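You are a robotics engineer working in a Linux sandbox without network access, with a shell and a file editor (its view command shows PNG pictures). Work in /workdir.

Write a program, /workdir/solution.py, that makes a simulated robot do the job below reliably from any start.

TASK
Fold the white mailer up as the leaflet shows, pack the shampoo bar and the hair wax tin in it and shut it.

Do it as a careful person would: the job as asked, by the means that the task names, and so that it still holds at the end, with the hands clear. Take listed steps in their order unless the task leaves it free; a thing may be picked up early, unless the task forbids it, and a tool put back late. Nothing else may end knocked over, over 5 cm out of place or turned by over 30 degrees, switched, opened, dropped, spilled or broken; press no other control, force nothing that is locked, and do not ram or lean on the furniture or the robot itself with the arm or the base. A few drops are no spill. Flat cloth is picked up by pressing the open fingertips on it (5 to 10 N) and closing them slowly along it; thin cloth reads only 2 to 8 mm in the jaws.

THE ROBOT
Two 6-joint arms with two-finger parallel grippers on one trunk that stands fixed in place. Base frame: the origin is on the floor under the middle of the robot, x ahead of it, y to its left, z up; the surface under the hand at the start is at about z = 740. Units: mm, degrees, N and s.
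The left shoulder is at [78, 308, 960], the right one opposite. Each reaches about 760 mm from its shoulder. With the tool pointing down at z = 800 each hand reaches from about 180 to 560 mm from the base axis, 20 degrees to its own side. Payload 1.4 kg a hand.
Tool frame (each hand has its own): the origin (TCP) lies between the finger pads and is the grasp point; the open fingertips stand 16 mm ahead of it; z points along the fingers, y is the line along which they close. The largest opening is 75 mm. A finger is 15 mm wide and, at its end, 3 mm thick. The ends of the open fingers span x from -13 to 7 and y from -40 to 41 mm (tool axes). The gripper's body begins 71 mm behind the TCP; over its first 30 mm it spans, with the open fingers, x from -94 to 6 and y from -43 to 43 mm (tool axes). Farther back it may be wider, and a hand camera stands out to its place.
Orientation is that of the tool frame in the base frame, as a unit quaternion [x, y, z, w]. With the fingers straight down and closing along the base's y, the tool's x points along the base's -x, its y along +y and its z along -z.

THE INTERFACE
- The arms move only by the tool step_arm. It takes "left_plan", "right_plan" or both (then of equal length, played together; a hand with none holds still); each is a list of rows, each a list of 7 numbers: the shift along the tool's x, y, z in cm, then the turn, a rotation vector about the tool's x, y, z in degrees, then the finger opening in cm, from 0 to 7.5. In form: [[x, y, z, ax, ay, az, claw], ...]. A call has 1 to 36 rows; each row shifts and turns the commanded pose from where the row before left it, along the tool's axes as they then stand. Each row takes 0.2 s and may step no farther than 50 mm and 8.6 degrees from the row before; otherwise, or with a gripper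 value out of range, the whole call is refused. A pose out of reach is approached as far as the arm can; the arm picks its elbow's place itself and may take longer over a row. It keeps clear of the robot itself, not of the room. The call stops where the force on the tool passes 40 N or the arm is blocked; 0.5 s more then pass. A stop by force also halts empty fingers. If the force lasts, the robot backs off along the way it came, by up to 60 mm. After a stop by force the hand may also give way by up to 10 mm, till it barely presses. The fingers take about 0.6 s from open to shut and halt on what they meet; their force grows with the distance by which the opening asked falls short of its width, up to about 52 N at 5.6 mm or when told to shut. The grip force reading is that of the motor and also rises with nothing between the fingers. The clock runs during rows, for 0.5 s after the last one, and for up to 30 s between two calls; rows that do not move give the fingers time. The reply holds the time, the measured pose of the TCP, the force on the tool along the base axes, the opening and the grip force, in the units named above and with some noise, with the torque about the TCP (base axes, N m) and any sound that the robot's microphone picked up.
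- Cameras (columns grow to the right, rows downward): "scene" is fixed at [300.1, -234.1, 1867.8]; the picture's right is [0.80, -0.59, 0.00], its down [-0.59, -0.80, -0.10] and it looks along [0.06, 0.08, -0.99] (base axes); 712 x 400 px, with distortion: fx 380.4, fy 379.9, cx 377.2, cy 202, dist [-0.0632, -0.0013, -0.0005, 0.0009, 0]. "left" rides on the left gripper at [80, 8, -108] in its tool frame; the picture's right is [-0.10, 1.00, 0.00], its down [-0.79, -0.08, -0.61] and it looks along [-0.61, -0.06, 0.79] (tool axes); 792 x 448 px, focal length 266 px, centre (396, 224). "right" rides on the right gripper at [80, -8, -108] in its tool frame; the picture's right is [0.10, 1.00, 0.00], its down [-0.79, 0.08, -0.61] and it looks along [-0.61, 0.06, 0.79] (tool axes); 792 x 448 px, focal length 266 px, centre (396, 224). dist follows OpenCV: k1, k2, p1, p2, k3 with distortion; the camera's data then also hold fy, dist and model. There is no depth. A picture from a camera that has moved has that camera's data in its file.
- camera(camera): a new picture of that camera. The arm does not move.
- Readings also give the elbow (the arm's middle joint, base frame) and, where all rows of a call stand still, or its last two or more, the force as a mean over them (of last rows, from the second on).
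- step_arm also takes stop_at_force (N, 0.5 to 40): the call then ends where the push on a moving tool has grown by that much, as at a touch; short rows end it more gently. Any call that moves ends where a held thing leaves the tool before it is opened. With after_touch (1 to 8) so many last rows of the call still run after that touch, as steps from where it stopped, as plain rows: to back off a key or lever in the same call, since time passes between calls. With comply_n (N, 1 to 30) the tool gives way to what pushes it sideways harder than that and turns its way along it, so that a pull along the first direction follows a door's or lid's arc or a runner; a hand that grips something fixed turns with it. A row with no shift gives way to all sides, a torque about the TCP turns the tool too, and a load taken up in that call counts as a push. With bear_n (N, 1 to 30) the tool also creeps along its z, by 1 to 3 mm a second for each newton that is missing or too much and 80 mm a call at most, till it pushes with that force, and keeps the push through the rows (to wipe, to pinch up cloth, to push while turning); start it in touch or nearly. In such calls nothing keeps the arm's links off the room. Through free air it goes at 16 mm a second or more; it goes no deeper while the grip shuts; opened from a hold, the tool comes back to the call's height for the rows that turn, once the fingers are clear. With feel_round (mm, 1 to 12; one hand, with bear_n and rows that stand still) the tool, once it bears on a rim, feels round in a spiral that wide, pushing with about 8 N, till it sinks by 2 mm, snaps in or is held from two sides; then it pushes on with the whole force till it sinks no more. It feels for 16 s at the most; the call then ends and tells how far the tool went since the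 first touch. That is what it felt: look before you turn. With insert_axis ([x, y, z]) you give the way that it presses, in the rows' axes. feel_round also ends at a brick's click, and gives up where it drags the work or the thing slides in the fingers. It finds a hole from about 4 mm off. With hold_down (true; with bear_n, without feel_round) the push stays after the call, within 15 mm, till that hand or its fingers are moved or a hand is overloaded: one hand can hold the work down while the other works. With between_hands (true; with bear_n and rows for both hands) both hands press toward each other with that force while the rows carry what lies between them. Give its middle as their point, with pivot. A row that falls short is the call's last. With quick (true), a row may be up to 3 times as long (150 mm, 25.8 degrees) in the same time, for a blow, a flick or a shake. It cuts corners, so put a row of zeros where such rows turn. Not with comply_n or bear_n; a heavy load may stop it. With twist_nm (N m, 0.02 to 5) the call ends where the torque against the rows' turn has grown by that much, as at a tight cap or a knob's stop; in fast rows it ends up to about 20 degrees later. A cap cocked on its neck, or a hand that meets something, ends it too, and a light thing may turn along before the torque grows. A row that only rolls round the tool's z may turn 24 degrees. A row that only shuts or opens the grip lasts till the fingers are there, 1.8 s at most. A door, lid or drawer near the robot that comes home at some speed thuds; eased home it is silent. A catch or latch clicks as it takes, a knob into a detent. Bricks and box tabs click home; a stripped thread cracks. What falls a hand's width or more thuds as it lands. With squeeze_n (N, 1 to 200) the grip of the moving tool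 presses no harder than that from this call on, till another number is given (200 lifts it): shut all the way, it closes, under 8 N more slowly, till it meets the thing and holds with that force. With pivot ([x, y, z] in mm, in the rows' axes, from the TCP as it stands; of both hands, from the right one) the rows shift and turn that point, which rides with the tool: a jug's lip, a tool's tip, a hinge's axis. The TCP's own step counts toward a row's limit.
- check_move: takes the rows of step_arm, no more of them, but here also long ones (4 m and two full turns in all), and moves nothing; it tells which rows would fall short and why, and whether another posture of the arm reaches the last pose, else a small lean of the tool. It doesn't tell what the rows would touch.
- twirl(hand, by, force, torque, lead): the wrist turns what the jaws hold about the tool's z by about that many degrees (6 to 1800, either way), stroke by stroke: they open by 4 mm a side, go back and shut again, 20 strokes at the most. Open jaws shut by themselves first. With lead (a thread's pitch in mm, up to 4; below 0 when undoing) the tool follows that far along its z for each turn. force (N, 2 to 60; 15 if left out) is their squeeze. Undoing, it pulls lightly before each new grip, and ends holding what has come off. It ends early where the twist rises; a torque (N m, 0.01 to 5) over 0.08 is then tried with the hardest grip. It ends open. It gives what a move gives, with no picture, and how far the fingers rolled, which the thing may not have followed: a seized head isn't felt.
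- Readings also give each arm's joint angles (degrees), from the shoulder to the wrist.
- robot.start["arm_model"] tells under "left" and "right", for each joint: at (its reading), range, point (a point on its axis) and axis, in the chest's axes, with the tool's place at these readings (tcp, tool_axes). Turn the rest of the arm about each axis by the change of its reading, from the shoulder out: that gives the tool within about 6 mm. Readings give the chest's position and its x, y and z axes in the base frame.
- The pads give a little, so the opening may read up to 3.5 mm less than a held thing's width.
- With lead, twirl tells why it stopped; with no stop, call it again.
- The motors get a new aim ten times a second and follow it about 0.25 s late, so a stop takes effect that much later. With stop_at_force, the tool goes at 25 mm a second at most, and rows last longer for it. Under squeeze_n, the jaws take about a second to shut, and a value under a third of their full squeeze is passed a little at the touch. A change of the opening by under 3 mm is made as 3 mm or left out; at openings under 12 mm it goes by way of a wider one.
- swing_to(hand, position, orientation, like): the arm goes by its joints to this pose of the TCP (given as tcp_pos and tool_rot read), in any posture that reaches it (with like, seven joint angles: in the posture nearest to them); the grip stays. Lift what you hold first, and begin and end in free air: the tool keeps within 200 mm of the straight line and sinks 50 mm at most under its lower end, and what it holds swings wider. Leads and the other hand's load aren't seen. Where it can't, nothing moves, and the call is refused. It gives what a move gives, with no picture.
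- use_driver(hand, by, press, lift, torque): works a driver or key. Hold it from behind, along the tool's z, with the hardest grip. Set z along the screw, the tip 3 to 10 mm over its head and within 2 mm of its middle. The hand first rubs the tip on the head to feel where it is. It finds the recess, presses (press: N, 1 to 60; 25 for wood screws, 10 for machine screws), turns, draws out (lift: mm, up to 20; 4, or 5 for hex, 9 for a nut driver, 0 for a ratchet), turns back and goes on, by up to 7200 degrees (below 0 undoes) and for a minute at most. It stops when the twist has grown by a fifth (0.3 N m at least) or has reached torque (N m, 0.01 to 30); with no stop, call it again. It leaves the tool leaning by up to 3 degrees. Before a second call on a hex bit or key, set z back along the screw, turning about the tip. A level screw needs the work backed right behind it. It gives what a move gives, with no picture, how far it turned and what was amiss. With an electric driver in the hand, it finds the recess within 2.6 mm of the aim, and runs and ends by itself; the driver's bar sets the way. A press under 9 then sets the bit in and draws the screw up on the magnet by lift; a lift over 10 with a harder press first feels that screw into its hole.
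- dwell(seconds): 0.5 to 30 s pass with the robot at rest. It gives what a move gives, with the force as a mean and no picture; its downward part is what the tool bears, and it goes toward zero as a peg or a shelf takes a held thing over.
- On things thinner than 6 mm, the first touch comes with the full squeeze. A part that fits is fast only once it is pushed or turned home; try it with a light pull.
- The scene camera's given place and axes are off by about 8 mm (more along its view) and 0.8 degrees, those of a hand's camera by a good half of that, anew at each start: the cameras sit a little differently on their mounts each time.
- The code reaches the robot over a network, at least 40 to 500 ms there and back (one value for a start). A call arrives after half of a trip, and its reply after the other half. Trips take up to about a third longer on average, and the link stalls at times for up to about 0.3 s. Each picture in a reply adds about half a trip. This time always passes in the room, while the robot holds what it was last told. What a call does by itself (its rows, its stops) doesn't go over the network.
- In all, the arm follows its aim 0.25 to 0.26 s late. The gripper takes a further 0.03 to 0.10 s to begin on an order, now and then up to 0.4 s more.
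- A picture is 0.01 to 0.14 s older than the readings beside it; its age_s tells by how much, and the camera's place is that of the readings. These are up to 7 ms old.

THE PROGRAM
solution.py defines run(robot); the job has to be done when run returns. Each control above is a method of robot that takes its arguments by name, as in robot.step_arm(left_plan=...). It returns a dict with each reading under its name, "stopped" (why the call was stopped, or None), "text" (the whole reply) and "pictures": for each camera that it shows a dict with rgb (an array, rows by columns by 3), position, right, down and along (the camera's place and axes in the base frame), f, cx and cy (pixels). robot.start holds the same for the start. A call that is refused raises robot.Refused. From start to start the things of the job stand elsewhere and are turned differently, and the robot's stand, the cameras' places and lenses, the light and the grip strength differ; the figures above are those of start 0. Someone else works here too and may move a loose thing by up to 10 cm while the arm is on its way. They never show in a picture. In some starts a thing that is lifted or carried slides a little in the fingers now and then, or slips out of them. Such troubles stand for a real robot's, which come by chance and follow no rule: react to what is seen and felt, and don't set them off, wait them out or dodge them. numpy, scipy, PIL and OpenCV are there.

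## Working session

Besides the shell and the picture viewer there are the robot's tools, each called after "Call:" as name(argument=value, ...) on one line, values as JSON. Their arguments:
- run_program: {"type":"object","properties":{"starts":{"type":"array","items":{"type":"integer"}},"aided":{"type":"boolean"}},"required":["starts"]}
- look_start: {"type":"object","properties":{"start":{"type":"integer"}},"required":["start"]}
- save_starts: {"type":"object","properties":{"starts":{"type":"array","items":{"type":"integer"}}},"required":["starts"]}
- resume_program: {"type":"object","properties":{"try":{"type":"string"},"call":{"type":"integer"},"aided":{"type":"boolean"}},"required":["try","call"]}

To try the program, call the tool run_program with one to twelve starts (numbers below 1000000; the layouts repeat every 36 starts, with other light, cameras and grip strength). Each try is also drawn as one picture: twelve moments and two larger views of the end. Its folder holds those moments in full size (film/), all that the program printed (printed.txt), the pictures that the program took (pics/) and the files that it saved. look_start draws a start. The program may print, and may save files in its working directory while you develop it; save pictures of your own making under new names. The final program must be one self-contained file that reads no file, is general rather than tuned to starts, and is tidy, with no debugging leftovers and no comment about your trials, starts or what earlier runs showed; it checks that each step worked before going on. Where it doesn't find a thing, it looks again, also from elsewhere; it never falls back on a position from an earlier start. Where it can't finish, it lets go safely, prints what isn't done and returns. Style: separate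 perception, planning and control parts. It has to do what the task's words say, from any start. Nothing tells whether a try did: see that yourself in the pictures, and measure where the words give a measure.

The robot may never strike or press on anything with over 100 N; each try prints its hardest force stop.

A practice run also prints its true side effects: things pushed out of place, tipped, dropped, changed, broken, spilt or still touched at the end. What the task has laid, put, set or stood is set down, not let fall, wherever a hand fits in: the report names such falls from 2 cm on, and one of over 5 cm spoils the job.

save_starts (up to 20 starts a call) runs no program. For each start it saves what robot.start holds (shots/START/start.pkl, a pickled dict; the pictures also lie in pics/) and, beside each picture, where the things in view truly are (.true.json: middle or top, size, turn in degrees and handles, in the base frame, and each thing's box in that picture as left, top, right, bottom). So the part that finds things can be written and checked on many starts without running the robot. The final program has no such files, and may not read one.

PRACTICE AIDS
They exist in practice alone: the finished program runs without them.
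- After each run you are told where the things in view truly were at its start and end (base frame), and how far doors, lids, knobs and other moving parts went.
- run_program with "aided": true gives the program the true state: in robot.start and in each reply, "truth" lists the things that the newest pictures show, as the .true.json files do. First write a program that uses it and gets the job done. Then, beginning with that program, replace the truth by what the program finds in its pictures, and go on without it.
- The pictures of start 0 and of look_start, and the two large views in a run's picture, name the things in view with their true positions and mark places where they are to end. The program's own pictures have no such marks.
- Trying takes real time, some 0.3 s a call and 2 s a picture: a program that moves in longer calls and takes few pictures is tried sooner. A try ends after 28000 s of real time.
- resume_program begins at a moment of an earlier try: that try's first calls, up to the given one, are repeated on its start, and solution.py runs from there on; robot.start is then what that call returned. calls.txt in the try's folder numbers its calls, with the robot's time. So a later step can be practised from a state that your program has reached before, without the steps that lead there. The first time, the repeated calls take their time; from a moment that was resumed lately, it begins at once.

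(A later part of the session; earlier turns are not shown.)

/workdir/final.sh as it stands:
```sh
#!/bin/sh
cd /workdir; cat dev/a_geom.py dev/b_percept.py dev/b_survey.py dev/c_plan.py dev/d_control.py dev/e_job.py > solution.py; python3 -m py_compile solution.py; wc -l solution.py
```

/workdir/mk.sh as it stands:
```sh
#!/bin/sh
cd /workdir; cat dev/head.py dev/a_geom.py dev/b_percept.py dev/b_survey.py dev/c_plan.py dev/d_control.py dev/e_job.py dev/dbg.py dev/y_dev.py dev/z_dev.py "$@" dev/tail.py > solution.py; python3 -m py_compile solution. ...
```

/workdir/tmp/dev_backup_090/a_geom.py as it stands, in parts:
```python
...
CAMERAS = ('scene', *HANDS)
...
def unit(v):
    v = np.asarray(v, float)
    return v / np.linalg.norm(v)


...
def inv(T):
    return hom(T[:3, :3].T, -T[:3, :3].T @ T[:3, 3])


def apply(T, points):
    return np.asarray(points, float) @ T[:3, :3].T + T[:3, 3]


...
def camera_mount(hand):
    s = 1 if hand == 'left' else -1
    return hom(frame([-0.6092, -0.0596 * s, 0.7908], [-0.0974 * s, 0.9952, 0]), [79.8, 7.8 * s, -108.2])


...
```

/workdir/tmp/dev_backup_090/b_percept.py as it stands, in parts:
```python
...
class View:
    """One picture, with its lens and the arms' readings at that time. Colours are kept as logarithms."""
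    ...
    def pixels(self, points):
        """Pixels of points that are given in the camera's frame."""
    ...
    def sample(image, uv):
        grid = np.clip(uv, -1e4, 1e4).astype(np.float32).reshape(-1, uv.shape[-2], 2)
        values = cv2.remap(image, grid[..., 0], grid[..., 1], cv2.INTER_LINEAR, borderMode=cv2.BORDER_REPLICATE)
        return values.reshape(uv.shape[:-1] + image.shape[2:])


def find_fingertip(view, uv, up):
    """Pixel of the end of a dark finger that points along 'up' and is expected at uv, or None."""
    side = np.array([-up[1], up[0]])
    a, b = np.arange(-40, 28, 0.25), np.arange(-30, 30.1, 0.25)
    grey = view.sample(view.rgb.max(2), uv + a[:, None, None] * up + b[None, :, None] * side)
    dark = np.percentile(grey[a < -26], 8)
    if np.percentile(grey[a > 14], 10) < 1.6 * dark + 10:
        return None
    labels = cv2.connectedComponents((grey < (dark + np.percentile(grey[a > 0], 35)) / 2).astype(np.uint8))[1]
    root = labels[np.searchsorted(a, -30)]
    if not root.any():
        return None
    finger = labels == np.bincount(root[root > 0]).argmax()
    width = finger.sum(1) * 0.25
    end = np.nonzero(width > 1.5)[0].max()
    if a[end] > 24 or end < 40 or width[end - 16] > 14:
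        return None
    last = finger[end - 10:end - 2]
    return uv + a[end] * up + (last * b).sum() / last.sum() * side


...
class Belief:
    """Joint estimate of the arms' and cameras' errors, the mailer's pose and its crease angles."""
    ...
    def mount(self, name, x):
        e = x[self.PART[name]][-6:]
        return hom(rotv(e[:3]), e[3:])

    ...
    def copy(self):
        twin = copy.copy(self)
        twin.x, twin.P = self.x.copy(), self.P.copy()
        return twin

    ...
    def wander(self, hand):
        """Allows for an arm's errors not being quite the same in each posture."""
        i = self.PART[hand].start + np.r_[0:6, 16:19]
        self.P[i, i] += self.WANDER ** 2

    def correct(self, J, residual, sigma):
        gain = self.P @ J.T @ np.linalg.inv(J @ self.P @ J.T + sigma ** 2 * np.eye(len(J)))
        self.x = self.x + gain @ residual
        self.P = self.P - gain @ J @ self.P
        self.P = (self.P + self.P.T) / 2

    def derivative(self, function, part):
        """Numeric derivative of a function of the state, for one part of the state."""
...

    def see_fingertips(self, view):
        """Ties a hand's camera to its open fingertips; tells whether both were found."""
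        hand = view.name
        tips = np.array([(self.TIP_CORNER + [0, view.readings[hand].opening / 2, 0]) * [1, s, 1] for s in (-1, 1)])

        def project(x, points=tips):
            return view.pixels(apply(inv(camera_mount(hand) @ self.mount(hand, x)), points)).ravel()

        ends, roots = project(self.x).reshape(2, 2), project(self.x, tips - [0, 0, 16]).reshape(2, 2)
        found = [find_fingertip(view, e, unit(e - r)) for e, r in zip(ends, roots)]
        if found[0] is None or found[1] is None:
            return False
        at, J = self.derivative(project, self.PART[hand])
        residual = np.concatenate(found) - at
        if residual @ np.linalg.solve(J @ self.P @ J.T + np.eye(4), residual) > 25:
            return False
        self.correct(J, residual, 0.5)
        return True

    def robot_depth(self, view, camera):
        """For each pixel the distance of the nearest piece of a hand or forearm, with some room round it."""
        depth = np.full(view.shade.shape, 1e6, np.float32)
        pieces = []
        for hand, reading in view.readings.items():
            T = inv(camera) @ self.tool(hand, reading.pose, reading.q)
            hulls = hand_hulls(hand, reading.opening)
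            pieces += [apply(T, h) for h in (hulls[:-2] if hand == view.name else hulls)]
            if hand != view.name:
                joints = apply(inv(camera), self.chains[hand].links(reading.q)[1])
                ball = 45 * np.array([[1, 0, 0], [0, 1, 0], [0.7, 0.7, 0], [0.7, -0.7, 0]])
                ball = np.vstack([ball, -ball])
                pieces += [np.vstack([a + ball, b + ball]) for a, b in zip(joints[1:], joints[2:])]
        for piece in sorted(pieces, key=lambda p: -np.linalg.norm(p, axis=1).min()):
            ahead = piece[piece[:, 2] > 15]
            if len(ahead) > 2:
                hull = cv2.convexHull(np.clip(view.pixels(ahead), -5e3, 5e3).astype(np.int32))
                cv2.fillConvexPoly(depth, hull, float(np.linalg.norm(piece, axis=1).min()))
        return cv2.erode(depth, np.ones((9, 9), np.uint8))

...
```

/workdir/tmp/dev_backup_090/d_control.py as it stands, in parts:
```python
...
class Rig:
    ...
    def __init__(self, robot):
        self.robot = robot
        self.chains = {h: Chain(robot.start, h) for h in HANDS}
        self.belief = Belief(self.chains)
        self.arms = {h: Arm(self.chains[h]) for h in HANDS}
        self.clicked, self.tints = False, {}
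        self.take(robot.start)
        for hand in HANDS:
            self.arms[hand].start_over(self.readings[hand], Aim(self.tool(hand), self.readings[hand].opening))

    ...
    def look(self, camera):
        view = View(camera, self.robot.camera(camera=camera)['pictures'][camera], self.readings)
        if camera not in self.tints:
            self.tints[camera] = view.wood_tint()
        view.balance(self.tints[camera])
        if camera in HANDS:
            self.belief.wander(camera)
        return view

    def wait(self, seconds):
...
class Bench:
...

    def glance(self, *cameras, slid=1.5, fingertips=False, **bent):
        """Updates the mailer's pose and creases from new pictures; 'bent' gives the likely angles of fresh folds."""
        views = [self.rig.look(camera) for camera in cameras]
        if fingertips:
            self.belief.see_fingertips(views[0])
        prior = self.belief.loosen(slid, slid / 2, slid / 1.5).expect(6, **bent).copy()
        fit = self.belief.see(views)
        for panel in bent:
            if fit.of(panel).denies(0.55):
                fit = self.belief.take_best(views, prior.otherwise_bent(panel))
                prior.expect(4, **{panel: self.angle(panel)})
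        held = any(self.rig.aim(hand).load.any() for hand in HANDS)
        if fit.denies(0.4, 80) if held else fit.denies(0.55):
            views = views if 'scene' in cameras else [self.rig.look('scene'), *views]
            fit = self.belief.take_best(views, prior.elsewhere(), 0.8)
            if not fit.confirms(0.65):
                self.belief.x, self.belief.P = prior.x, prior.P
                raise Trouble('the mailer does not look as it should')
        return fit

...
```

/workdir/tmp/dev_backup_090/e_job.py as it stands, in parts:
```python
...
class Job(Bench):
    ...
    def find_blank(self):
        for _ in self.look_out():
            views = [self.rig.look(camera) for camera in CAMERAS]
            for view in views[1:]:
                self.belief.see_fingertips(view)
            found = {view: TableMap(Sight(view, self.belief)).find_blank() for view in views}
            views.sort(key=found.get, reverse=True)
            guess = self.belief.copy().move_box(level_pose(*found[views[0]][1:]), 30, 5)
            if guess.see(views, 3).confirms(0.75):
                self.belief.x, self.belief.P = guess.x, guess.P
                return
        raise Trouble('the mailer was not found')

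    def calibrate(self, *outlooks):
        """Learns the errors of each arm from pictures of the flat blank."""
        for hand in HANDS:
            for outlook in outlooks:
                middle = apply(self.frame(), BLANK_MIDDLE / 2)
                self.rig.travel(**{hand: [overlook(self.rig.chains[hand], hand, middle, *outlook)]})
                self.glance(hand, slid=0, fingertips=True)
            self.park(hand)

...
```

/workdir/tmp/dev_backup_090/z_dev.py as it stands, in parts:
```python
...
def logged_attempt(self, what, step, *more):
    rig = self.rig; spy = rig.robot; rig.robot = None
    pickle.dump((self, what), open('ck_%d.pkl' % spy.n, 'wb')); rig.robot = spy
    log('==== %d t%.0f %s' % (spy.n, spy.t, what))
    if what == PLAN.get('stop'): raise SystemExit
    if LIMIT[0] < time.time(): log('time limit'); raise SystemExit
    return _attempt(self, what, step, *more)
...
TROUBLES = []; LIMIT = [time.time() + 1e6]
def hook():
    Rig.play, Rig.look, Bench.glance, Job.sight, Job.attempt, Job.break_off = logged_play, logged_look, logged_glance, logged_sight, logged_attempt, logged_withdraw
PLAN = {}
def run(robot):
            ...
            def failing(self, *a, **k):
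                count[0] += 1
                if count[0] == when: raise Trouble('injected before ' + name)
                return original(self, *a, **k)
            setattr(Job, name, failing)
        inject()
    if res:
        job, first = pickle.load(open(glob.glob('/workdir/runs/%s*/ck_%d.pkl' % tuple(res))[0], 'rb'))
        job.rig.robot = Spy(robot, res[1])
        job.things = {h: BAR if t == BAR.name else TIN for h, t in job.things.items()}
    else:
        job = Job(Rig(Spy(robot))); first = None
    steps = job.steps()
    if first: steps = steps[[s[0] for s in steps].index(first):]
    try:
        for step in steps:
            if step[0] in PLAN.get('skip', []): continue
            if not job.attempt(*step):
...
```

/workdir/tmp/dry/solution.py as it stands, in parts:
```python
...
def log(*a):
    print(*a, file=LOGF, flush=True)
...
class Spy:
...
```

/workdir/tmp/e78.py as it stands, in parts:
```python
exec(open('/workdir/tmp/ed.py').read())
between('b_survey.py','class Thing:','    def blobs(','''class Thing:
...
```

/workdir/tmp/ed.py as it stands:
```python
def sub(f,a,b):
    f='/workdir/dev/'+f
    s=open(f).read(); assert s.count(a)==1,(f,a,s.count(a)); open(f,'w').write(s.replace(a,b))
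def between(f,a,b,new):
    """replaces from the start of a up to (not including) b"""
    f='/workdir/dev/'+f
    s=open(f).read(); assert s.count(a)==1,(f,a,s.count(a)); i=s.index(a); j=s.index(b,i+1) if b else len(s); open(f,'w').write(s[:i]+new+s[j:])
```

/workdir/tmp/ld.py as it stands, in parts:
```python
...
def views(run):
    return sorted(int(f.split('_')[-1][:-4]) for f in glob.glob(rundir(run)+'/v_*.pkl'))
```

```bash
cd /workdir && cat dev/c_plan.py dev/b_survey.py
```

```text
# ---------------------------------------------------------------- planning
# Aims are made in the mailer's frame, with z counted from the table.

class Aim:
    """Where a hand is to be, how wide, and the load that it is to put on what it touches (N, N mm at the TCP)."""

    def __init__(self, pose, opening, load=None):
        self.pose, self.opening = pose, opening
        self.load = np.zeros(6) if load is None else load

    def toward(self, other, u):
        return Aim(blend(self.pose, other.pose, u), self.opening + u * (other.opening - self.opening),
                   self.load + u * (other.load - self.load))

    def shifted(self, by):
        return Aim(hom(t=by) @ self.pose, self.opening, self.load)

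    def backed(self, distance):
        """Drawn back along the fingers, without load."""
        return Aim(self.pose @ hom(t=[0, 0, -distance]), self.opening)

    def opened(self, opening):
        return Aim(self.pose, opening, self.load)

    def pushing(self, force, tip=TIP):
        return Aim(self.pose, self.opening, np.r_[force, np.cross(self.pose[:3, :3] @ tip, force)])

    def within(self, T):
        """This aim, given in the frame T, in the frame that T is given in."""
        return Aim(T @ self.pose, self.opening, (self.load.reshape(2, 3) @ T[:3, :3].T).ravel())


def tip_at(R, point, opening=0.0, tip=TIP):
    """The aim that puts a point of the hand, turned by R, at a place."""
    return Aim(hom(R, np.asarray(point, float) - R @ np.asarray(tip, float)), opening)


def leaning(toward, degrees):
    """Direction of fingers that point down and lean with their tips toward a level direction."""
    a = np.radians(degrees)
    return unit([*toward[:2], 0]) * np.sin(a) - UP * np.cos(a)


def hand_axes(toward, degrees, camera):
    """Tool axes for fingers that lean with their tips toward a level direction, the camera on the given side."""
    return frame(leaning(toward, degrees), camera)


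def from_side(out, lean, swing=0.0, roll=0.0):
    """Tool axes for a hand that leans out to a side with its camera below, then swung toward the lid and rolled."""
    return turn(UP, out[0] * swing) @ hand_axes(-out, lean, out) @ turn(UP, out[0] * roll)


def astride(out, lean):
    """Tool axes for fingers on both sides of a side wall, the hand leaning toward the robot and by so much outward."""
    return turn(Y, out[0] * lean) @ hand_axes(Y, 34, -Y)


def over_lid(near):
    """The way by which a hand comes over the raised lid from behind it, with its camera toward 'near'."""
    return [tip_at(hand_axes(-near, 40, near), 20 * near + [0, y, 238]) for y in (140, 70, 0)]


def finger_tip(R, opening, side):
    """The end of the finger that lies toward a side, in the tool frame."""
    return TIP + [0, np.copysign(opening / 2, R[:, 1] @ side), 0]


def on_panel(name, point, angles):
    """Where a point of the flat blank (z from the card's middle) comes to lie, with z from the table."""
    return apply(panel_poses(angles)[name], point) + UP * CARD / 2


def panel_axes(name, angles):
    """The directions away from a panel's crease and out of its inner face."""
    R = panel_poses(angles)[name][:3, :3]
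    return R @ [*PANELS[name][2], 0], R[:, 2]


class Stroke:
    """The way of a fingertip that pushes a panel round its crease from outside."""
    STANDOFF = 3.0

    def __init__(self, panel, radius, offset, axes, angles, yielding=lambda angle: {}):
        """The tip is 'radius' from the crease and 'offset' along it. For each angle 'axes' gives the tool's
        axes and 'yielding' the angles of other creases that give way."""
        self.panel, self.radius, self.axes, self.angles, self.yielding = panel, radius, axes, dict(angles), yielding
        _, point, out, _ = PANELS[panel]
        self.hinge = np.array([*point, 0.0]) + offset * np.abs([out[1], out[0], 0])
        self.point = self.hinge + radius * np.array([*out, 0]) - UP * self.STANDOFF

    def state(self, angle):
        return {**self.angles, **self.yielding(angle), self.panel: angle}

    def aim(self, angle, moment=0.0):
        state = self.state(angle)
        aim = tip_at(self.axes(angle), on_panel(self.panel, self.point, state))
        return aim.pushing(panel_axes(self.panel, state)[1] * moment / self.radius)

    def aims(self, first, last, first_moment=0.0, last_moment=0.0):
        n = int(abs(last - first) / 8) + 2
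        return [self.aim(*v) for v in np.linspace([first, first_moment], [last, last_moment], n)[1:]]

    def angle_at(self, tip, near):
        """The panel's angle, somewhere near the given one, when the fingertip is at this place."""
        out, normal = panel_axes(self.panel, self.state(near))
        arm = tip - on_panel(self.panel, self.hinge, self.state(near))
        return near + np.degrees(np.arctan2(arm @ normal, arm @ out) + self.STANDOFF / self.radius)


def wall_shapes(side):
    """How a side wall that is not locked comes to lie when let go: from flat to rolled in."""
    return [dict(zip(side_wall(side), angles)) for angles in [(2, 3, 3), (38, 5, 5), (48, 30, 30), (52, 53, 62), (90, 80, 100)]]


def fork(out, angles, lid, lean, radius, moment=200, opening=50):
    """Open fingers that come from one side: the rear tip pushes on the lid, so far from its hinge, while the
    front one bears on the tuck."""
    R = turn(X, lean) @ hand_axes(-out, 52, out)
    state = {**angles, 'back': 91, 'lid': lid}
    along, normal = panel_axes('lid', state)
    hinge = on_panel('lid', -28 * out + 112.5 * Y - CARD / 2 * UP, state)
    tip = finger_tip(R, opening, Y) + 3 * X
    aim = tip_at(R, hinge + radius * along, opening, tip)
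    front = apply(aim.pose, tip * [1, -1, 1]) - hinge
    if opening < 70 and lid < 66:
        wedged = np.degrees(np.arctan2(front @ normal - CARD / 2, front @ along - 99.5)) - 2
        state['tuck'] = max(wedged, angles['tuck'])
    push = panel_axes('tuck', state)[1] * min(3 * (state['tuck'] - angles['tuck']), 130) / 38
    return aim.pushing(push + normal * (moment - np.cross(front, push)[0]) / radius)


OPEN_LIDS = [{'lid': lid, 'tuck': tuck} for lid in (0, 20, 38, 55, 70) for tuck in (12, 35, 57)]


def outward(chain, point):
    """The level direction and the distance from an arm's base to a point."""
    way = np.array([*(np.asarray(point)[:2] - chain.points[0, :2]), 0])
    return unit(way), np.linalg.norm(way)


def from_above(chain, point, opening=0.0, lean=0.0, tilt=0.0, spin=0.0):
    """An easy aim for a point of the base frame: the farther and higher, the more the fingers lean outward."""
    out, far = outward(chain, point)
    R = hand_axes(out, np.clip((far - 400) / 5 + (point[2] - TABLE) / 10 + lean, -12, 38), -out)
    return tip_at(turn(out, tilt) @ R @ turn(UP, spin), point, opening)


def overlook(chain, hand, target, short, height, lean=0.0, tilt=0.0, spin=0.0):
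    """An aim from which a hand's camera sees a place on the table."""
    out, far = outward(chain, target)
    point = chain.points[0] * [1, 1, 0] + out * np.clip(far - short, 290, 490) + (TABLE + height) * UP
    return from_above(chain, point, 75, lean, SIDE[hand] * tilt, SIDE[hand] * spin)


def room_for(chain, hand, poses):
    """For poses that follow one another: the degrees left to a joint's end, or 0 where it can't be."""
    out = outward(chain, poses[0][:3, 3])[0]
    q = np.radians([0, 30, 90, 60, 90, 0])
    q[0] = np.arctan2(out[1], out[0]) * np.sign(chain.axes[0, 2])
    q[5] = np.clip(-logr(chain.forward(q)[:3, :3].T @ poses[0][:3, :3])[2], *chain.limits[5])
    body, rooms = np.vstack(hand_hulls(hand, 0)[-3:]), []
    for pose in poses:
        q, short = chain.solve(pose, q)
        x, _, z = apply(pose, body).T
        rooms.append(0 if short > 1 or ((x < 195) & (z < 960)).any() else chain.margin(q))
    return np.array(rooms)


BLANK_MIDDLE = np.array([0.0, 50.0, 0.0])
PRESS_POINTS = np.array([(s * x, y, CARD) for s in (1, -1) for x, y in
                         [(180, 0), (115, 0), (100, 82), (100, -80), (40, -82), (95, 165), (35, 238), (35, 160)]])


def blank_between(now, goal, u):
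    """The mailer's frame part way to a goal, turning about the middle of the blank."""
    return blend(now @ hom(t=BLANK_MIDDLE), goal @ hom(t=BLANK_MIDDLE), u) @ hom(t=-BLANK_MIDDLE)


def plan_drag(chains, now, goal, near_edge):
    """The frames through which two fingertips can slide the flat blank toward a goal, and each hand's track."""
    frames = [blank_between(now, goal, u) for u in np.linspace(0, 1, 11)]
    tracks = np.stack([apply(T, PRESS_POINTS) for T in frames], 1)
    rooms, arms = {}, {}
    for hand, chain in chains.items():
        rooms[hand] = np.array([room_for(chain, hand, [from_above(chain, p).pose for p in track]) for track in tracks])
        rooms[hand] *= tracks[..., 0] > near_edge + 25
        out = np.array([[outward(chain, p)[0] for p in track] for track in tracks])
        arms[hand] = tracks[:, :, None] + out[:, :, None] * np.array([-200, -150, -100, -50, 0, 45, 90])[:, None]
    options = []
    for i, j in np.ndindex(len(tracks), len(tracks)):
        gap = np.linalg.norm(arms['left'][i][:, :, None] - arms['right'][j][:, None], axis=-1).min((1, 2))
        span = np.linalg.norm(PRESS_POINTS[i] - PRESS_POINTS[j])
        room = np.minimum(rooms['left'][i], rooms['right'][j])
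        n = np.cumprod((room > 9) & (gap > 130) & (tracks[i, :, 1] - tracks[j, :, 1] > 90) & (span > 180)).sum()
        options.append((n + min(room[:n].min(), 25) / 100 + min(span, 320) / 1000 if n else 0, n, i, j))
    _, n, i, j = max(options)
    if n < 2:
        raise Trouble('the blank is out of reach')
    return frames[:n], {'left': tracks[i, :n], 'right': tracks[j, :n]}


def grip_at(place, heading, lean, tilt=0.0, ground=TABLE):
    """The grip across a thing that lies on the table, with the fingers leaning toward a heading (degrees)."""
    along = turn(UP, heading)[:, 0]
    return tip_at(turn(along, tilt) @ hand_axes(along, lean, -along), [*place[:2], ground + 5], 75)


def aside(hand, lean, tilt):
    """The grip at a spot out of the way, where a thing can be set down with this lean of the fingers."""
    return grip_at((min(480, 460 + 4 * lean), SIDE[hand] * 460), 0, lean, tilt)


def plan_grip(chain, hand, thing, place, leans):
    """The heading, lean and tilt that leave the arm most room at a thing, or None."""
    options = []
    for heading in place[2] + np.array(thing.headings):
        if abs(wrap(heading)) > 135:
            continue
        for lean in leans:
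            for tilt in (0, 8, -8):
                grip = grip_at(place, heading, lean, tilt)
                room = room_for(chain, hand, [grip.backed(55).pose, grip.pose, grip.shifted(25 * UP).pose]).min()
                if room > 6:
                    options.append((min(room, 25) - abs(tilt) - abs(lean - 20) / 10 - abs(wrap(heading)) / 90, heading, lean, tilt))
                    break
    return max(options)[1:] if options else None


def plan_tow(chain, hand, thing, place):
    """The aim that puts the shut fingers on top of a thing, and the way that they are to tow it."""
    way = 70 * unit([420 - place[0], SIDE[hand] * 420 - place[1], 0])
    top = np.array([*place[:2], TABLE + thing.height]) + 10 * unit(way)
    stances = [(0, 0, 0), (0, 25, 0), (0, 42, 0), (30 * SIDE[hand], 42, 0), (90, 0, 30), (-90, 0, -30)]
    touches = [tip_at(grip_at(top, *stance).pose[:3, :3], top) for stance in stances]
    rooms = [room_for(chain, hand, [t.shifted(by).pose for by in (70 * UP, 0 * UP, way, way + 70 * UP)]).min() for t in touches]
    if max(rooms) < 4:
        raise Trouble(f'the {thing.name} is out of reach')
    return touches[np.argmax(rooms)], way


class Sight:
    """A view together with where its camera is thought to be."""

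    def __init__(self, view, belief):
        self.view, self.camera = view, belief.camera(view)
        self.hidden = belief.robot_depth(view, self.camera)
        for name, pose in panel_poses(belief.angles()).items():
            corners = apply(belief.box() @ pose, [(x, y, 0) for x, y in PANELS[name][3]])
            local = apply(inv(self.camera), np.maximum(corners, [-np.inf, -np.inf, TABLE + 15]))
            if corners[:, 2].max() > TABLE + 25 and local[:, 2].min() > 15:
                cv2.fillPoly(self.hidden, [np.clip(view.pixels(local), -5e3, 5e3).astype(np.int32)], 0)

    def project(self, points):
        """Pixels of points, and whether the camera has them in plain view."""
        local = apply(inv(self.camera), points)
        uv = self.view.pixels(local)
        free = self.view.sample(self.hidden, uv) > np.linalg.norm(local, axis=-1)
        return uv, free & self.view.within(uv) & (local[..., 2] > 25) & (np.abs(local[..., :2]).max(-1) < 1.6 * local[..., 2])


class TableMap:
    """What a camera shows of the plane of the table, as seen from above."""
    STEP = 6.0
    XS, YS = np.arange(60, 900, STEP), np.arange(-720, 720, STEP)

    def __init__(self, sight):
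        self.grid = np.stack(np.meshgrid(self.XS, self.YS, [TABLE], indexing='ij'), -1)[:, :, 0]
        uv, self.seen = sight.project(self.grid)
        cool, shade = (sight.view.sample(image, uv) for image in (sight.view.cool, sight.view.shade))
        grey = np.clip((cool - 0.06) / 0.12, 0, 1)
        self.wood = (self.seen * (1 - grey)).astype(np.float32)
        self.card = (self.seen * grey * np.clip((shade + 0.35) / 0.35, 0, 1)).astype(np.float32)

    @classmethod
    def blank(cls, yaw, size=48):
        """The flat blank as a stencil, with the middle of its floor panel in the middle."""
        stencil = np.zeros((2 * size + 1, 2 * size + 1), np.uint8)
        for *_, outline in PANELS.values():
            corners = np.array(outline) @ turn(UP, yaw)[:2, :2].T / cls.STEP + size
            cv2.fillPoly(stencil, [np.round(16 * corners[:, ::-1]).astype(np.int32)], 1, shift=4)
        return stencil

    def find_blank(self):
        """How well the flat blank fits at best (up to 2), and its x, y and yaw there."""
        within = 2 * self.card - self.seen.astype(np.float32)
        fits = []
        for yaw in range(0, 360, 4):
            stencil = self.blank(yaw)
            core = cv2.erode(stencil, np.ones((3, 3), np.uint8))
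            ring = cv2.dilate(stencil, np.ones((7, 7), np.uint8)) - stencil
            score = sum(cv2.filter2D(image, -1, part.astype(np.float32) / part.sum(), borderType=cv2.BORDER_CONSTANT)
                        for image, part in ((within, core), (self.wood - self.card, ring)))
            i, j = np.unravel_index(score.argmax(), score.shape)
            fits.append((score[i, j], self.XS[i], self.YS[j], yaw))
        return max(fits)


def free_table(table_map, box):
    """From where to where, along x, the middle of the table is free but for the flat blank."""
    grid = table_map.grid
    local = apply(inv(box), grid)[..., :2]
    blank = np.any([inside(outline, local) for *_, outline in PANELS.values()], 0)
    counted = (np.abs(grid[..., 1]) < 400) & (cv2.dilate(blank.astype(np.uint8), np.ones((7, 7), np.uint8)) == 0)
    wood, card, seen = (share * counted for share in (table_map.wood, table_map.card, table_map.seen))
    table = (wood.sum(1) > 0.6 * seen.sum(1)) & (seen.sum(1) > 10)
    white = cv2.erode((card > 0.6 * seen).astype(np.uint8), np.ones((1, 7), np.uint8))
    xs = TableMap.XS
    return xs[np.argmax(table)], xs[(white.any(1) & (xs > 520)) | (xs > 800)][0]


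class Thing:
    """A thing to be packed, known by its size and by its coats: a colour and the faces that have it."""
    WIDTH = 52.0

    def __init__(self, name, length, height, coats):
        self.name, self.length, self.height, self.coats = name, length, height, coats
        self.circular = length == self.WIDTH
        self.yaws = [0] if self.circular else range(0, 360, 15)
        self.headings = range(0, 360, 30 if self.circular else 180)

    def blobs(self, sight, ground):
        """The places on the table, or on another level, where the first coat's colour is seen, the largest first."""
        xs, ys = np.arange(170, 720, 3.0), np.arange(-660, 660, 3.0)
        grid = np.stack(np.meshgrid(xs, ys, [ground + self.height], indexing='ij'), -1)[:, :, 0]
        uv, seen = sight.project(grid)
        mask = (sight.view.sample(self.coats[0][0](sight.view), uv) > 0.5) & seen
        mask = cv2.morphologyEx(mask.astype(np.uint8), cv2.MORPH_CLOSE, np.ones((5, 5), np.uint8))
        _, _, stats, middles = cv2.connectedComponentsWithStats(mask)
        found = [(area, xs[0] + 3 * i, ys[0] + 3 * j) for area, (j, i) in zip(stats[1:, 4], middles[1:]) if 30 < area < 900]
        return [place for _, *place in sorted(found, reverse=True)[:3]]

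    def overlap(self, sight, pose, window, colours, free):
        """How well the coats at this pose cover their colours in a window of the picture (0 to 1)."""
        eye, to_camera = apply(inv(pose), sight.camera[:3, 3]), inv(sight.camera) @ pose
        both, either = 0.0, 1.0
        for (_, faces), colour in zip(self.coats, colours):
            drawn = np.zeros(colour.shape, np.uint8)
            for corners, normal in faces:
                if (eye - corners[0]) @ normal > 0:
                    uv = window(sight.view.pixels(apply(to_camera, corners)))
                    cv2.fillConvexPoly(drawn, np.round(16 * uv).astype(np.int32), 1, shift=4)
            shared = (drawn * colour).sum()
            both += shared
            either += colour.sum() + np.count_nonzero(drawn & free) - shared + 0.3 * np.count_nonzero(drawn > free)
        return both / either

    def fit(self, sight, place, ground):
        """The best overlap near a place, and x, y and yaw for it."""
        around = np.array([[*place, ground + self.height / 2]]) + 70 * np.array([X, -X, Y, -Y, X + Y, X - Y, Y - X, -X - Y]) * 0.8
        uv = sight.project(around)[0]
        corner, scale = uv.min(0), np.ptp(uv, axis=0) / 120
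        grid = corner + scale * np.mgrid[:120, :120][::-1].transpose(1, 2, 0)
        free = (sight.view.within(grid) & (sight.view.sample(sight.hidden, grid) > 1e5)).astype(np.uint8)
        colours = [cv2.morphologyEx(sight.view.sample(tint(sight.view), grid), cv2.MORPH_CLOSE, np.ones((7, 7))) * free
                   for tint, _ in self.coats]

        def score(guess):
            pose = hom(turn(UP, guess[2]), [*guess[:2], ground])
            return self.overlap(sight, pose, lambda uv: (uv - corner) / scale, colours, free)

        def climb(guess, steps):
            best = score(guess)
            for step in steps:
                moves = step * np.vstack([np.eye(3), -np.eye(3)]) * [1, 1, 0 if self.circular else 1.5]
                while (better := max((score(guess + m), tuple(guess + m)) for m in moves))[0] > best:
                    best, guess = better[0], np.array(better[1])
            return best, tuple(guess)

        starts = [np.array([*(place - turn(UP, yaw)[:2, 1] * aside), yaw]) for yaw in self.yaws for aside in (0, 14)]
        starts = sorted((climb(guess, [6]) for guess in sorted(starts, key=score)[-10:]), reverse=True)[:3]
        return max(climb(np.array(guess), [3, 1.5, 0.7]) for _, guess in starts)

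    def find(self, sight, ground=TABLE):
        """How well the thing fits at best in a view (0 to 1), and its x, y and yaw there."""
        return max([self.fit(sight, np.array(place), ground) for place in self.blobs(sight, ground)] + [(0.0, (0, 0, 0))])


def bar_coats(length=39.0, width=26.0, height=20.0, band=15.0):
    """The bar's carton is green on its sides and in a band on its top; the rest of the top is brown."""
    corners = np.array([(length, -width, 0), (length, width, 0), (-length, width, 0), (-length, -width, 0)])
    sides = [(np.array([a, b, b + height * UP, a + height * UP]), a + b) for a, b in zip(corners, np.roll(corners, -1, 0))]

    def top(first, last):
        return np.array([(length, first, height), (length, last, height), (-length, last, height), (-length, first, height)]), UP

    return [(lambda view: ramp(view.green, 0.15, 0.45), [*sides, top(width - band, width)]),
            (lambda view: ramp(view.cool, -0.05, -0.1) * ramp(view.green, 0.15, 0.08), [top(-width, width - band)])]


def tin_coats(radius=23.5, height=18.0):
    """The tin has a blue label on its lid."""
    label = np.array([(x, y, height) for x, y in arc(0, 0, radius, 0, 340, 18)])
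    return [(lambda view: ramp(view.cool, 0.25, 0.45) * ramp(view.green, -0.03, 0.03), [(label, UP)])]


BAR = Thing('shampoo bar', 78.0, 20.0, bar_coats())
TIN = Thing('hair wax tin', 52.0, 18.0, tin_coats())
```

```bash
cd /workdir && cat tmp/ft2.py; echo ------; cat tmp/ft3.py; echo -----; cat tmp/ld.py; echo ----; cat dev/dry.py
```

```text
exec(open('/workdir/tmp/ld.py').read())
import re,os
from multiprocessing import Pool
def one(d):
    run=d.split('/')[-1]
    try: L=open(d+'/log.txt').read()
    except: return []
    ns=[3,4]+[int(m) for m in re.findall(r'G (\d+)-\d+ calibrate',L)]
    if len(ns)<12: return []
    res={'left':[],'right':[]}; B0=None
    for n in ns:
        try: v,B,t=load(run,n)
        except Exception as e: return []
        hand=v.name
        if hand=='scene': return []
        tips = np.array([(B.TIP_CORNER + [0, v.readings[hand].opening / 2, 0]) * [1, s, 1] for s in (-1, 1)])
        def project(points): return v.pixels(apply(inv(camera_mount(hand)), points))
        ends, roots = project(tips), project(tips - [0, 0, 16])
        found = [find_fingertip(v, e, unit(e - r)) for e, r in zip(ends, roots)]
        res[hand].append(np.concatenate([np.full(2,np.nan) if f is None else f-e for f,e in zip(found,ends)]))
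    Bf=after(run,ns[-1])[0]
    return [(run,h,np.array(r),Bf.x[Bf.PART[h]][-6:]) for h,r in res.items()]
R=sum(Pool(6).map(one,sorted(glob.glob('/workdir/runs/07[5-9]*')+glob.glob('/workdir/runs/0[89]*'))),[])
pickle.dump(R,open('/workdir/tmp/ft2.pkl','wb'))
print(len(R),'hands')
dev=np.concatenate([np.abs(r-np.nanmedian(r,0)).max(1) for _,_,r,_ in R])
print('missing',np.isnan(dev).mean(),'pct',np.nanpercentile(dev,[50,75,90,95,97,99]))
for run,h,r,m in R:
    d=np.abs(r-np.nanmedian(r,0)).max(1)
    if np.nanmax(d)>2 or np.isnan(d).sum()>1: print(run,h,d,'mount',m[3:])
M=np.array([m[3:] for *_,m in R]); print(M.mean(0),M.std(0),np.abs(M).max(0))
med=np.array([np.nanmedian(r,0) for _,_,r,_ in R]); print(med.mean(0),med.std(0),np.abs(med).max(0))
------
exec(open('/workdir/tmp/ld.py').read())
import re,os,copy
from multiprocessing import Pool
def one(d):
    run=d.split('/')[-1]
    try: L=open(d+'/log.txt').read()
    except: return []
    ns=[3,4]+[int(m) for m in re.findall(r'G (\d+)-\d+ calibrate',L)]
    if len(ns)!=12: return []
    V={'left':[],'right':[]}
    for n in ns:
        try: v,B,t=load(run,n)
        except Exception as e: return []
        if v.name=='scene': return []
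        V[v.name].append(v)
    out=[]
    for hand,vs in V.items():
        def res(views):
            v=copy.copy(views[-1]); v.rgb=np.max([w.rgb for w in views],0)
            tips = np.array([(B.TIP_CORNER + [0, v.readings[hand].opening / 2, 0]) * [1, s, 1] for s in (-1, 1)])
            def project(points): return v.pixels(apply(inv(camera_mount(hand)), points))
            ends, roots = project(tips), project(tips - [0, 0, 16])
            found = [find_fingertip(v, e, unit(e - r)) for e, r in zip(ends, roots)]
            return np.concatenate([np.full(2,np.nan) if f is None else f-e for f,e in zip(found,ends)])
        med=np.nanmedian([res([v]) for v in vs],0)
        out.append((run,hand,np.array([res(s)-med for s in (vs[1:3],vs[:3],vs[3:],vs)])))
    return out
R=sum(Pool(6).map(one,sorted(glob.glob('/workdir/runs/07[5-9]*')+glob.glob('/workdir/runs/0[89]*'))),[])
D=np.array([r for *_,r in R]); print(len(R))
for i,name in enumerate(['2 first','3 first','3 last','all']):
    d=np.abs(D[:,i]).max(1); print(name,'missing',np.isnan(d).sum(),'pct',np.nanpercentile(d,[50,90,99,100]),'mean',np.round(np.nanmean(D[:,i],0),2), [(R[k][:2],round(d[k],1)) for k in np.nonzero(~(d<1.2))[0]][:6])
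-----
import sys,pickle,glob; sys.path.insert(0,'/workdir/tmp/dry')
from solution import *
def rundir(run):
    return glob.glob('/workdir/runs/%s*'%run)[0]
def mkview(d):
    v=View.__new__(View); v.__dict__.update(d); v.rgb=v.rgb.astype('float32')+0.5
    red, green, blue = np.log(v.rgb + 4).transpose(2, 0, 1)
    v.shade, v.cool, v.green = (green + blue) / 2, blue - red, green - (red + blue) / 2
    return v
def load(run,n):
    d,B,t,*it=pickle.load(open(rundir(run)+'/v_%03d.pkl'%n,'rb'))
    v=mkview(d); v.balance(d.get('tint') or v.wood_tint()); v.items=it[0] if it else {}; return v,B,t
def after(run,n):
    fs=sorted(glob.glob(rundir(run)+'/g_*.pkl'),key=lambda f:int(f.split('_')[-1][:-4]))
    return next(pickle.load(open(f,'rb')) for f in fs if int(f.split('_')[-1][:-4])>=n)
def views(run):
    return sorted(int(f.split('_')[-1][:-4]) for f in glob.glob(rundir(run)+'/v_*.pkl'))
----
"""Kinematic dry run: prints the smallest joint margin and gaps for every play."""
import sys, pickle; sys.path.insert(0, '/workdir/tmp/dry')
import solution as S
from solution import *
def seg(P, a, b):
    d = b - a; u = np.clip((P - a) @ d / (d @ d), 0, 1)
    return np.linalg.norm(P - a - u[:, None] * d, axis=1)
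def rod_points(rods): return [(a + np.linspace(0, 1, 12)[:, None] * (b - a), r) for a, b, r in rods]
_G2 = {n: np.vstack([g[::5], EDGE_AT[EDGE_PANEL == NAMES.index(n)]]) for n, g in S._G.items()}
def all_gaps(rig, T, q, w, M, angles, hands):
    out = {}
    PP = panel_poses(angles); pts = {n: apply(M, apply(PP[n], _G2[n]) + [0, 0, 1.5]) for n in NAMES}
    rods = {h: rig.chains[h].rods(q[h]) for h in HANDS}
    cloud = {h: apply(T[h], hand_model(h, w[h])[0][::6]) for h in HANDS}
    for h in hands:
        c = h[0] + ':'
        for n, P in pts.items():
            if np.linalg.norm(P - apply(T[h], [-20, 0, -80]), axis=1).min() < 150:
                d, a, i = hand_dist(h, T[h], w[h], P); out[c + a + '-' + n] = d - 1.5
            out[c + 'rod-' + n] = min((seg(P, a, b) - r).min() for a, b, r in rods[h]) - 1.5
        part = hand_model(h, w[h])[1][::6]
        out[c + 'body-table'] = cloud[h][part >= 10, 2].min() - TABLE
        box = lambda P: np.linalg.norm(np.maximum(0, np.c_[P[:, 0] - 175, 795 - P[:, 2], P[:, 2] - 925]), axis=1).min()
        out[c + 'beam'] = min([box(cloud[h])] + [box(P) - r for P, r in rod_points(rods[h])]) - 5
    if np.linalg.norm(T['left'][:3, 3] - T['right'][:3, 3]) < 420:
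        d, a, i = hand_dist('left', T['left'], w['left'], cloud['right']); out['HANDS ' + a + '-' + PARTS[hand_model('right', w['right'])[1][::6][i]]] = d - 10
        out['RODS'] = min([(seg(cloud[o], a, b) - r).min() for h, o in (HANDS, HANDS[::-1]) for a, b, r in rods[h]] + [(seg(P, a, b) - r - r2).min() for a, b, r in rods['left'] for P, r2 in rod_points(rods['right'])]) - 10
    return out
_aim = Stroke.aim
def aim2(self, angle, moment=0.0):
    a = _aim(self, angle, moment); a.state = self.state(angle); return a
Stroke.aim = aim2
_within = Aim.within
def within2(self, T):
    a = _within(self, T)
    if hasattr(self, 'state'): a.state = self.state
    return a
Aim.within = within2
HOLD = ['r']
class Fake:
    n = 0; t = 0
    def __init__(s, start): s.start = start; s.truth = []
    def dwell(s, **k): pass
class DryRig(Rig):
    limit = 6; quiet = False
    def tool(self, h):
        return self.arms[h].aim.pose if self.arms[h].aim else Rig.tool(self, h)
    def wait(self, s): pass
    def place(self, hand, *aims, within=1.0, **o): return self.move(hand, *aims, **o)
    def play(self, paths, step=20, swing=6, **o):
        import inspect
        names = [f.function for f in inspect.stack()[1:9] if f.function not in ('move', 'place', 'play', 'travel', 'approach', 'carry', 'park')]
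        line = [f.lineno for f in inspect.stack()[1:9] if f.function not in ('move', 'place', 'play', 'travel', 'approach', 'carry', 'park')][0]
        M = Mf(self); worst = {}; mar = (999,)
        for k, goals in enumerate(zip(*paths.values())):
            begin = {h: self.arms[h].aim for h in paths}
            n = max(1, int(max(max(apart(begin[h].pose, g.pose)[0] / 20, apart(begin[h].pose, g.pose)[1] / 10) for h, g in zip(paths, goals))))
            for i in range(n):
                st = self.belief.angles()
                for h, g in zip(paths, goals):
                    a = begin[h].toward(g, (i + 1) / n); c = self.chains[h]
                    q, short = c.solve(a.pose, self.arms[h].q); self.arms[h].q = q; self.arms[h].aim = a
                    qc = q + c.jacobian(q).T @ a.load / Arm.STIFFNESS
                    m = np.degrees(np.minimum(qc - c.limits[:, 0], c.limits[:, 1] - qc)); mar = min(mar, (m.min() - short, h[0], int(m.argmin()) + 1, k))
                    if hasattr(g, 'state'):
                        s0 = getattr(begin[h], 'state', g.state)
                        st.update({p: s0.get(p, v) + (v - s0.get(p, v)) * (i + 1) / n for p, v in g.state.items()})
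                        if i == n - 1: a.state = g.state
                if not self.quiet:
                    G = all_gaps(self, {h: self.arms[h].aim.pose for h in HANDS}, {h: self.arms[h].q for h in HANDS}, {h: self.arms[h].aim.opening for h in HANDS}, M, st, HANDS if any(hasattr(g, 'state') for g in goals) else paths)
                    for key, d in G.items():
                        if d < self.limit and d < worst.get(key, (99,))[0]: worst[key] = (d, k)
        self.worst_margin = min(getattr(self, 'worst_margin', (999,)), (*mar, names[0] + ':%d' % line))
        if not self.quiet:
            txt = ' '.join('%s %.0f@%d' % (key, *v) for key, v in sorted(worst.items(), key=lambda kv: kv[1]) if not ('f0' in key and v[0] > -3.5) and not (key[2:4] in ('f1','f2','f4') and key[0] == HOLD[0] and key.endswith(('earR', 'front'))))
            if txt or mar[0] < 15: print('%-22s' % ('/'.join(names[:2][::-1]) + ':%d' % line), 'margin %.0f %s j%d@%d |' % mar, txt)
        return True
def make(x, y, yaw, start=26, **angles):
    rig = DryRig(Fake(pickle.load(open('/workdir/shots/%d/start.pkl' % start, 'rb'))))
    rig.belief.move_box(level_pose(x, y, yaw), 1, 1); rig.belief.expect(1, **angles)
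    job = Job(rig); rig.quiet = True; job.park(*HANDS); rig.quiet = False
    return job
S.log = lambda *a, **k: None
def glance(self, *cams, slid=0, fingertips=False, **bent):
    self.belief.expect(1, **bent)
Job.glance = glance
def follow(self, hand, *aims, **k): self.move(hand, *aims)
Job.follow = follow
```

```bash
cd /workdir && ls runs | tail -20; for d in runs/093*/; do echo $d; grep -n "==== \|TROUBLE\|GAVE\|DONE\|EXIT" $d/log.txt | tail -4; done
```

```text
091_start182
091_start183
091_start184
091_start185
092_start186
092_start187
092_start188
092_start189
092_start190
092_start191
092_start192
092_start193
092_start194
092_start195
092_start196
092_start197
093_start192
093_start193
093_start194
093_start195
runs/093_start192/
386:==== 439 t760 fold the tuck and the right wing
424:==== 485 t845 fold the left wing
452:==== 519 t905 shut the lid
499:DONE 981.5 B[418 -5 -91] topR=90/94 topL=90/94 innerR=90/85 innerL=90/85 lid=95/92
runs/093_start193/
370:==== 413 t805 fold the tuck and the right wing
411:==== 462 t906 fold the left wing
441:==== 498 t976 shut the lid
488:DONE 1063.2 B[413 2 -89] topL=90/94 topR=90/94 innerL=90/85 innerR=90/85
runs/093_start194/
273:#### TROUBLE 310 Trouble('the left wall is not locked')
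313:#### TROUBLE 356 Trouble('the mailer does not look as it should')
363:#### TROUBLE 412 Trouble('a pose was out of reach')
364:EXIT
runs/093_start195/
410:==== 455 t922 fold the tuck and the right wing
450:==== 503 t1026 fold the left wing
479:==== 538 t1096 shut the lid
525:DONE 1185.7 B[414 2 -90] topL=90/94 topR=90/94 innerL=90/86 innerR=90/85
```

```bash
cd /workdir && cat > tmp/d21.py <<'EOF'
exec(open('/workdir/tmp/ed.py').read())
sub('a_geom.py', "import re\nfrom functools import partial\n", "import re\nfrom collections import deque\nfrom functools import partial\n")
sub('b_percept.py', '''def find_fingertip(view, uv, up):
    """Pixel of the end of a dark finger that points along 'up' and is expected at uv, or None."""''',
'''def find_fingertip(image, uv, up):
    """Pixel of the end of a dark finger that points along 'up' and is expected at uv, or None."""''')
sub('b_percept.py', "grey = view.sample(view.rgb.max(2), uv + a", "grey = View.sample(image, uv + a")
between('b_percept.py', "    def see_fingertips(self, view):", "    def robot_depth", '''    def see_fingertips(self, views):
        """Ties a hand's camera to its open fingertips, which alone stay dark in pictures from several places."""
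        view, hand = views[-1], views[-1].name
        brightest = np.max([v.rgb.max(2) for v in views], 0)
        tips = np.array([(self.TIP_CORNER + [0, view.readings[hand].opening / 2, 0]) * [1, s, 1] for s in (-1, 1)])

        def project(x, points=tips):
            return view.pixels(apply(inv(camera_mount(hand) @ self.mount(hand, x)), points)).ravel()

        ends, roots = project(self.x).reshape(2, 2), project(self.x, tips - [0, 0, 16]).reshape(2, 2)
        found = [find_fingertip(brightest, e, unit(e - r)) for e, r in zip(ends, roots)]
        if all(pixel is not None for pixel in found):
            at, J = self.derivative(project, self.PART[hand])
            self.correct(J, np.concatenate(found) - at, 0.3)

''')
sub('d_control.py', "        self.clicked, self.tints = False, {}\n", "        self.clicked, self.tints = False, {}\n        self.last_views = {camera: deque(maxlen=3) for camera in CAMERAS}\n")
sub('d_control.py', "            self.belief.wander(camera)\n        return view", "            self.belief.wander(camera)\n        self.last_views[camera].append(view)\n        return view")
sub('d_control.py', "slid=1.5, fingertips=False, **bent", "slid=1.5, **bent")
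sub('d_control.py', "        if fingertips:\n            self.belief.see_fingertips(views[0])\n", "")
sub('e_job.py', "            for view in views[1:]:\n                self.belief.see_fingertips(view)\n", "")
sub('e_job.py', "                self.glance(hand, slid=0, fingertips=True)\n", "                self.glance(hand, slid=0)\n            self.belief.see_fingertips(self.rig.last_views[hand])\n")
sub('z_dev.py', "rig = self.rig; spy = rig.robot; rig.robot = None\n    pickle.dump((self, what), open('ck_%d.pkl' % spy.n, 'wb')); rig.robot = spy",
 "rig = self.rig; spy = rig.robot; rig.robot = None; lv = rig.last_views; rig.last_views = {c: deque(maxlen=3) for c in CAMERAS}\n    pickle.dump((self, what), open('ck_%d.pkl' % spy.n, 'wb')); rig.robot = spy; rig.last_views = lv")
sub('z_dev.py', "        job.rig.robot = Spy(robot, res[1])\n", "        job.rig.robot = Spy(robot, res[1]); job.rig.last_views = {c: deque(maxlen=3) for c in CAMERAS}\n")
sub('z_dev.py', "def hook():\n", '''_tips = Belief.see_fingertips
def logged_tips(self, views):
    h = views[-1].name; a = self.x[self.PART[h]][-6:].copy(); _tips(self, views); b = self.x[self.PART[h]][-6:]
    log('  TIPS', h, len(views), [round(v.readings[h].opening, 1) for v in views], np.degrees(a[:3]), a[3:], '->', np.degrees(b[:3]), b[3:])
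def hook():
    Belief.see_fingertips = logged_tips
''')
EOF
python3 tmp/d21.py && ./mk.sh && cp solution.py tmp/dry/solution.py && ./final.sh && diff tmp/final_090.py solution.py
```

```text
2160 solution.py
4a5
> from collections import deque
330c331
< def find_fingertip(view, uv, up):
---
> def find_fingertip(image, uv, up):
334c335
<     grey = view.sample(view.rgb.max(2), uv + a[:, None, None] * up + b[None, :, None] * side)
---
>     grey = View.sample(image, uv + a[:, None, None] * up + b[None, :, None] * side)
602,604c603,606
<     def see_fingertips(self, view):
<         """Ties a hand's camera to its open fingertips; tells whether both were found."""
<         hand = view.name
---
>     def see_fingertips(self, views):
>         """Ties a hand's camera to its open fingertips, which alone stay dark in pictures from several places."""
>         view, hand = views[-1], views[-1].name
>         brightest = np.max([v.rgb.max(2) for v in views], 0)
611,619c613,616
<         found = [find_fingertip(view, e, unit(e - r)) for e, r in zip(ends, roots)]
<         if found[0] is None or found[1] is None:
<             return False
<         at, J = self.derivative(project, self.PART[hand])
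<         residual = np.concatenate(found) - at
<         if residual @ np.linalg.solve(J @ self.P @ J.T + np.eye(4), residual) > 25:
<             return False
<         self.correct(J, residual, 0.5)
<         return True
---
>         found = [find_fingertip(brightest, e, unit(e - r)) for e, r in zip(ends, roots)]
>         if all(pixel is not None for pixel in found):
>             at, J = self.derivative(project, self.PART[hand])
>             self.correct(J, np.concatenate(found) - at, 0.3)
1192a1190
>         self.last_views = {camera: deque(maxlen=3) for camera in CAMERAS}
1214a1213
>         self.last_views[camera].append(view)
1371c1370
<     def glance(self, *cameras, slid=1.5, fingertips=False, **bent):
---
>     def glance(self, *cameras, slid=1.5, **bent):
1374,1375d1372
<         if fingertips:
<             self.belief.see_fingertips(views[0])
1494,1495d1490
<             for view in views[1:]:
<                 self.belief.see_fingertips(view)
1510c1505,1506
<                 self.glance(hand, slid=0, fingertips=True)
---
>                 self.glance(hand, slid=0)
>             self.belief.see_fingertips(self.rig.last_views[hand])
```

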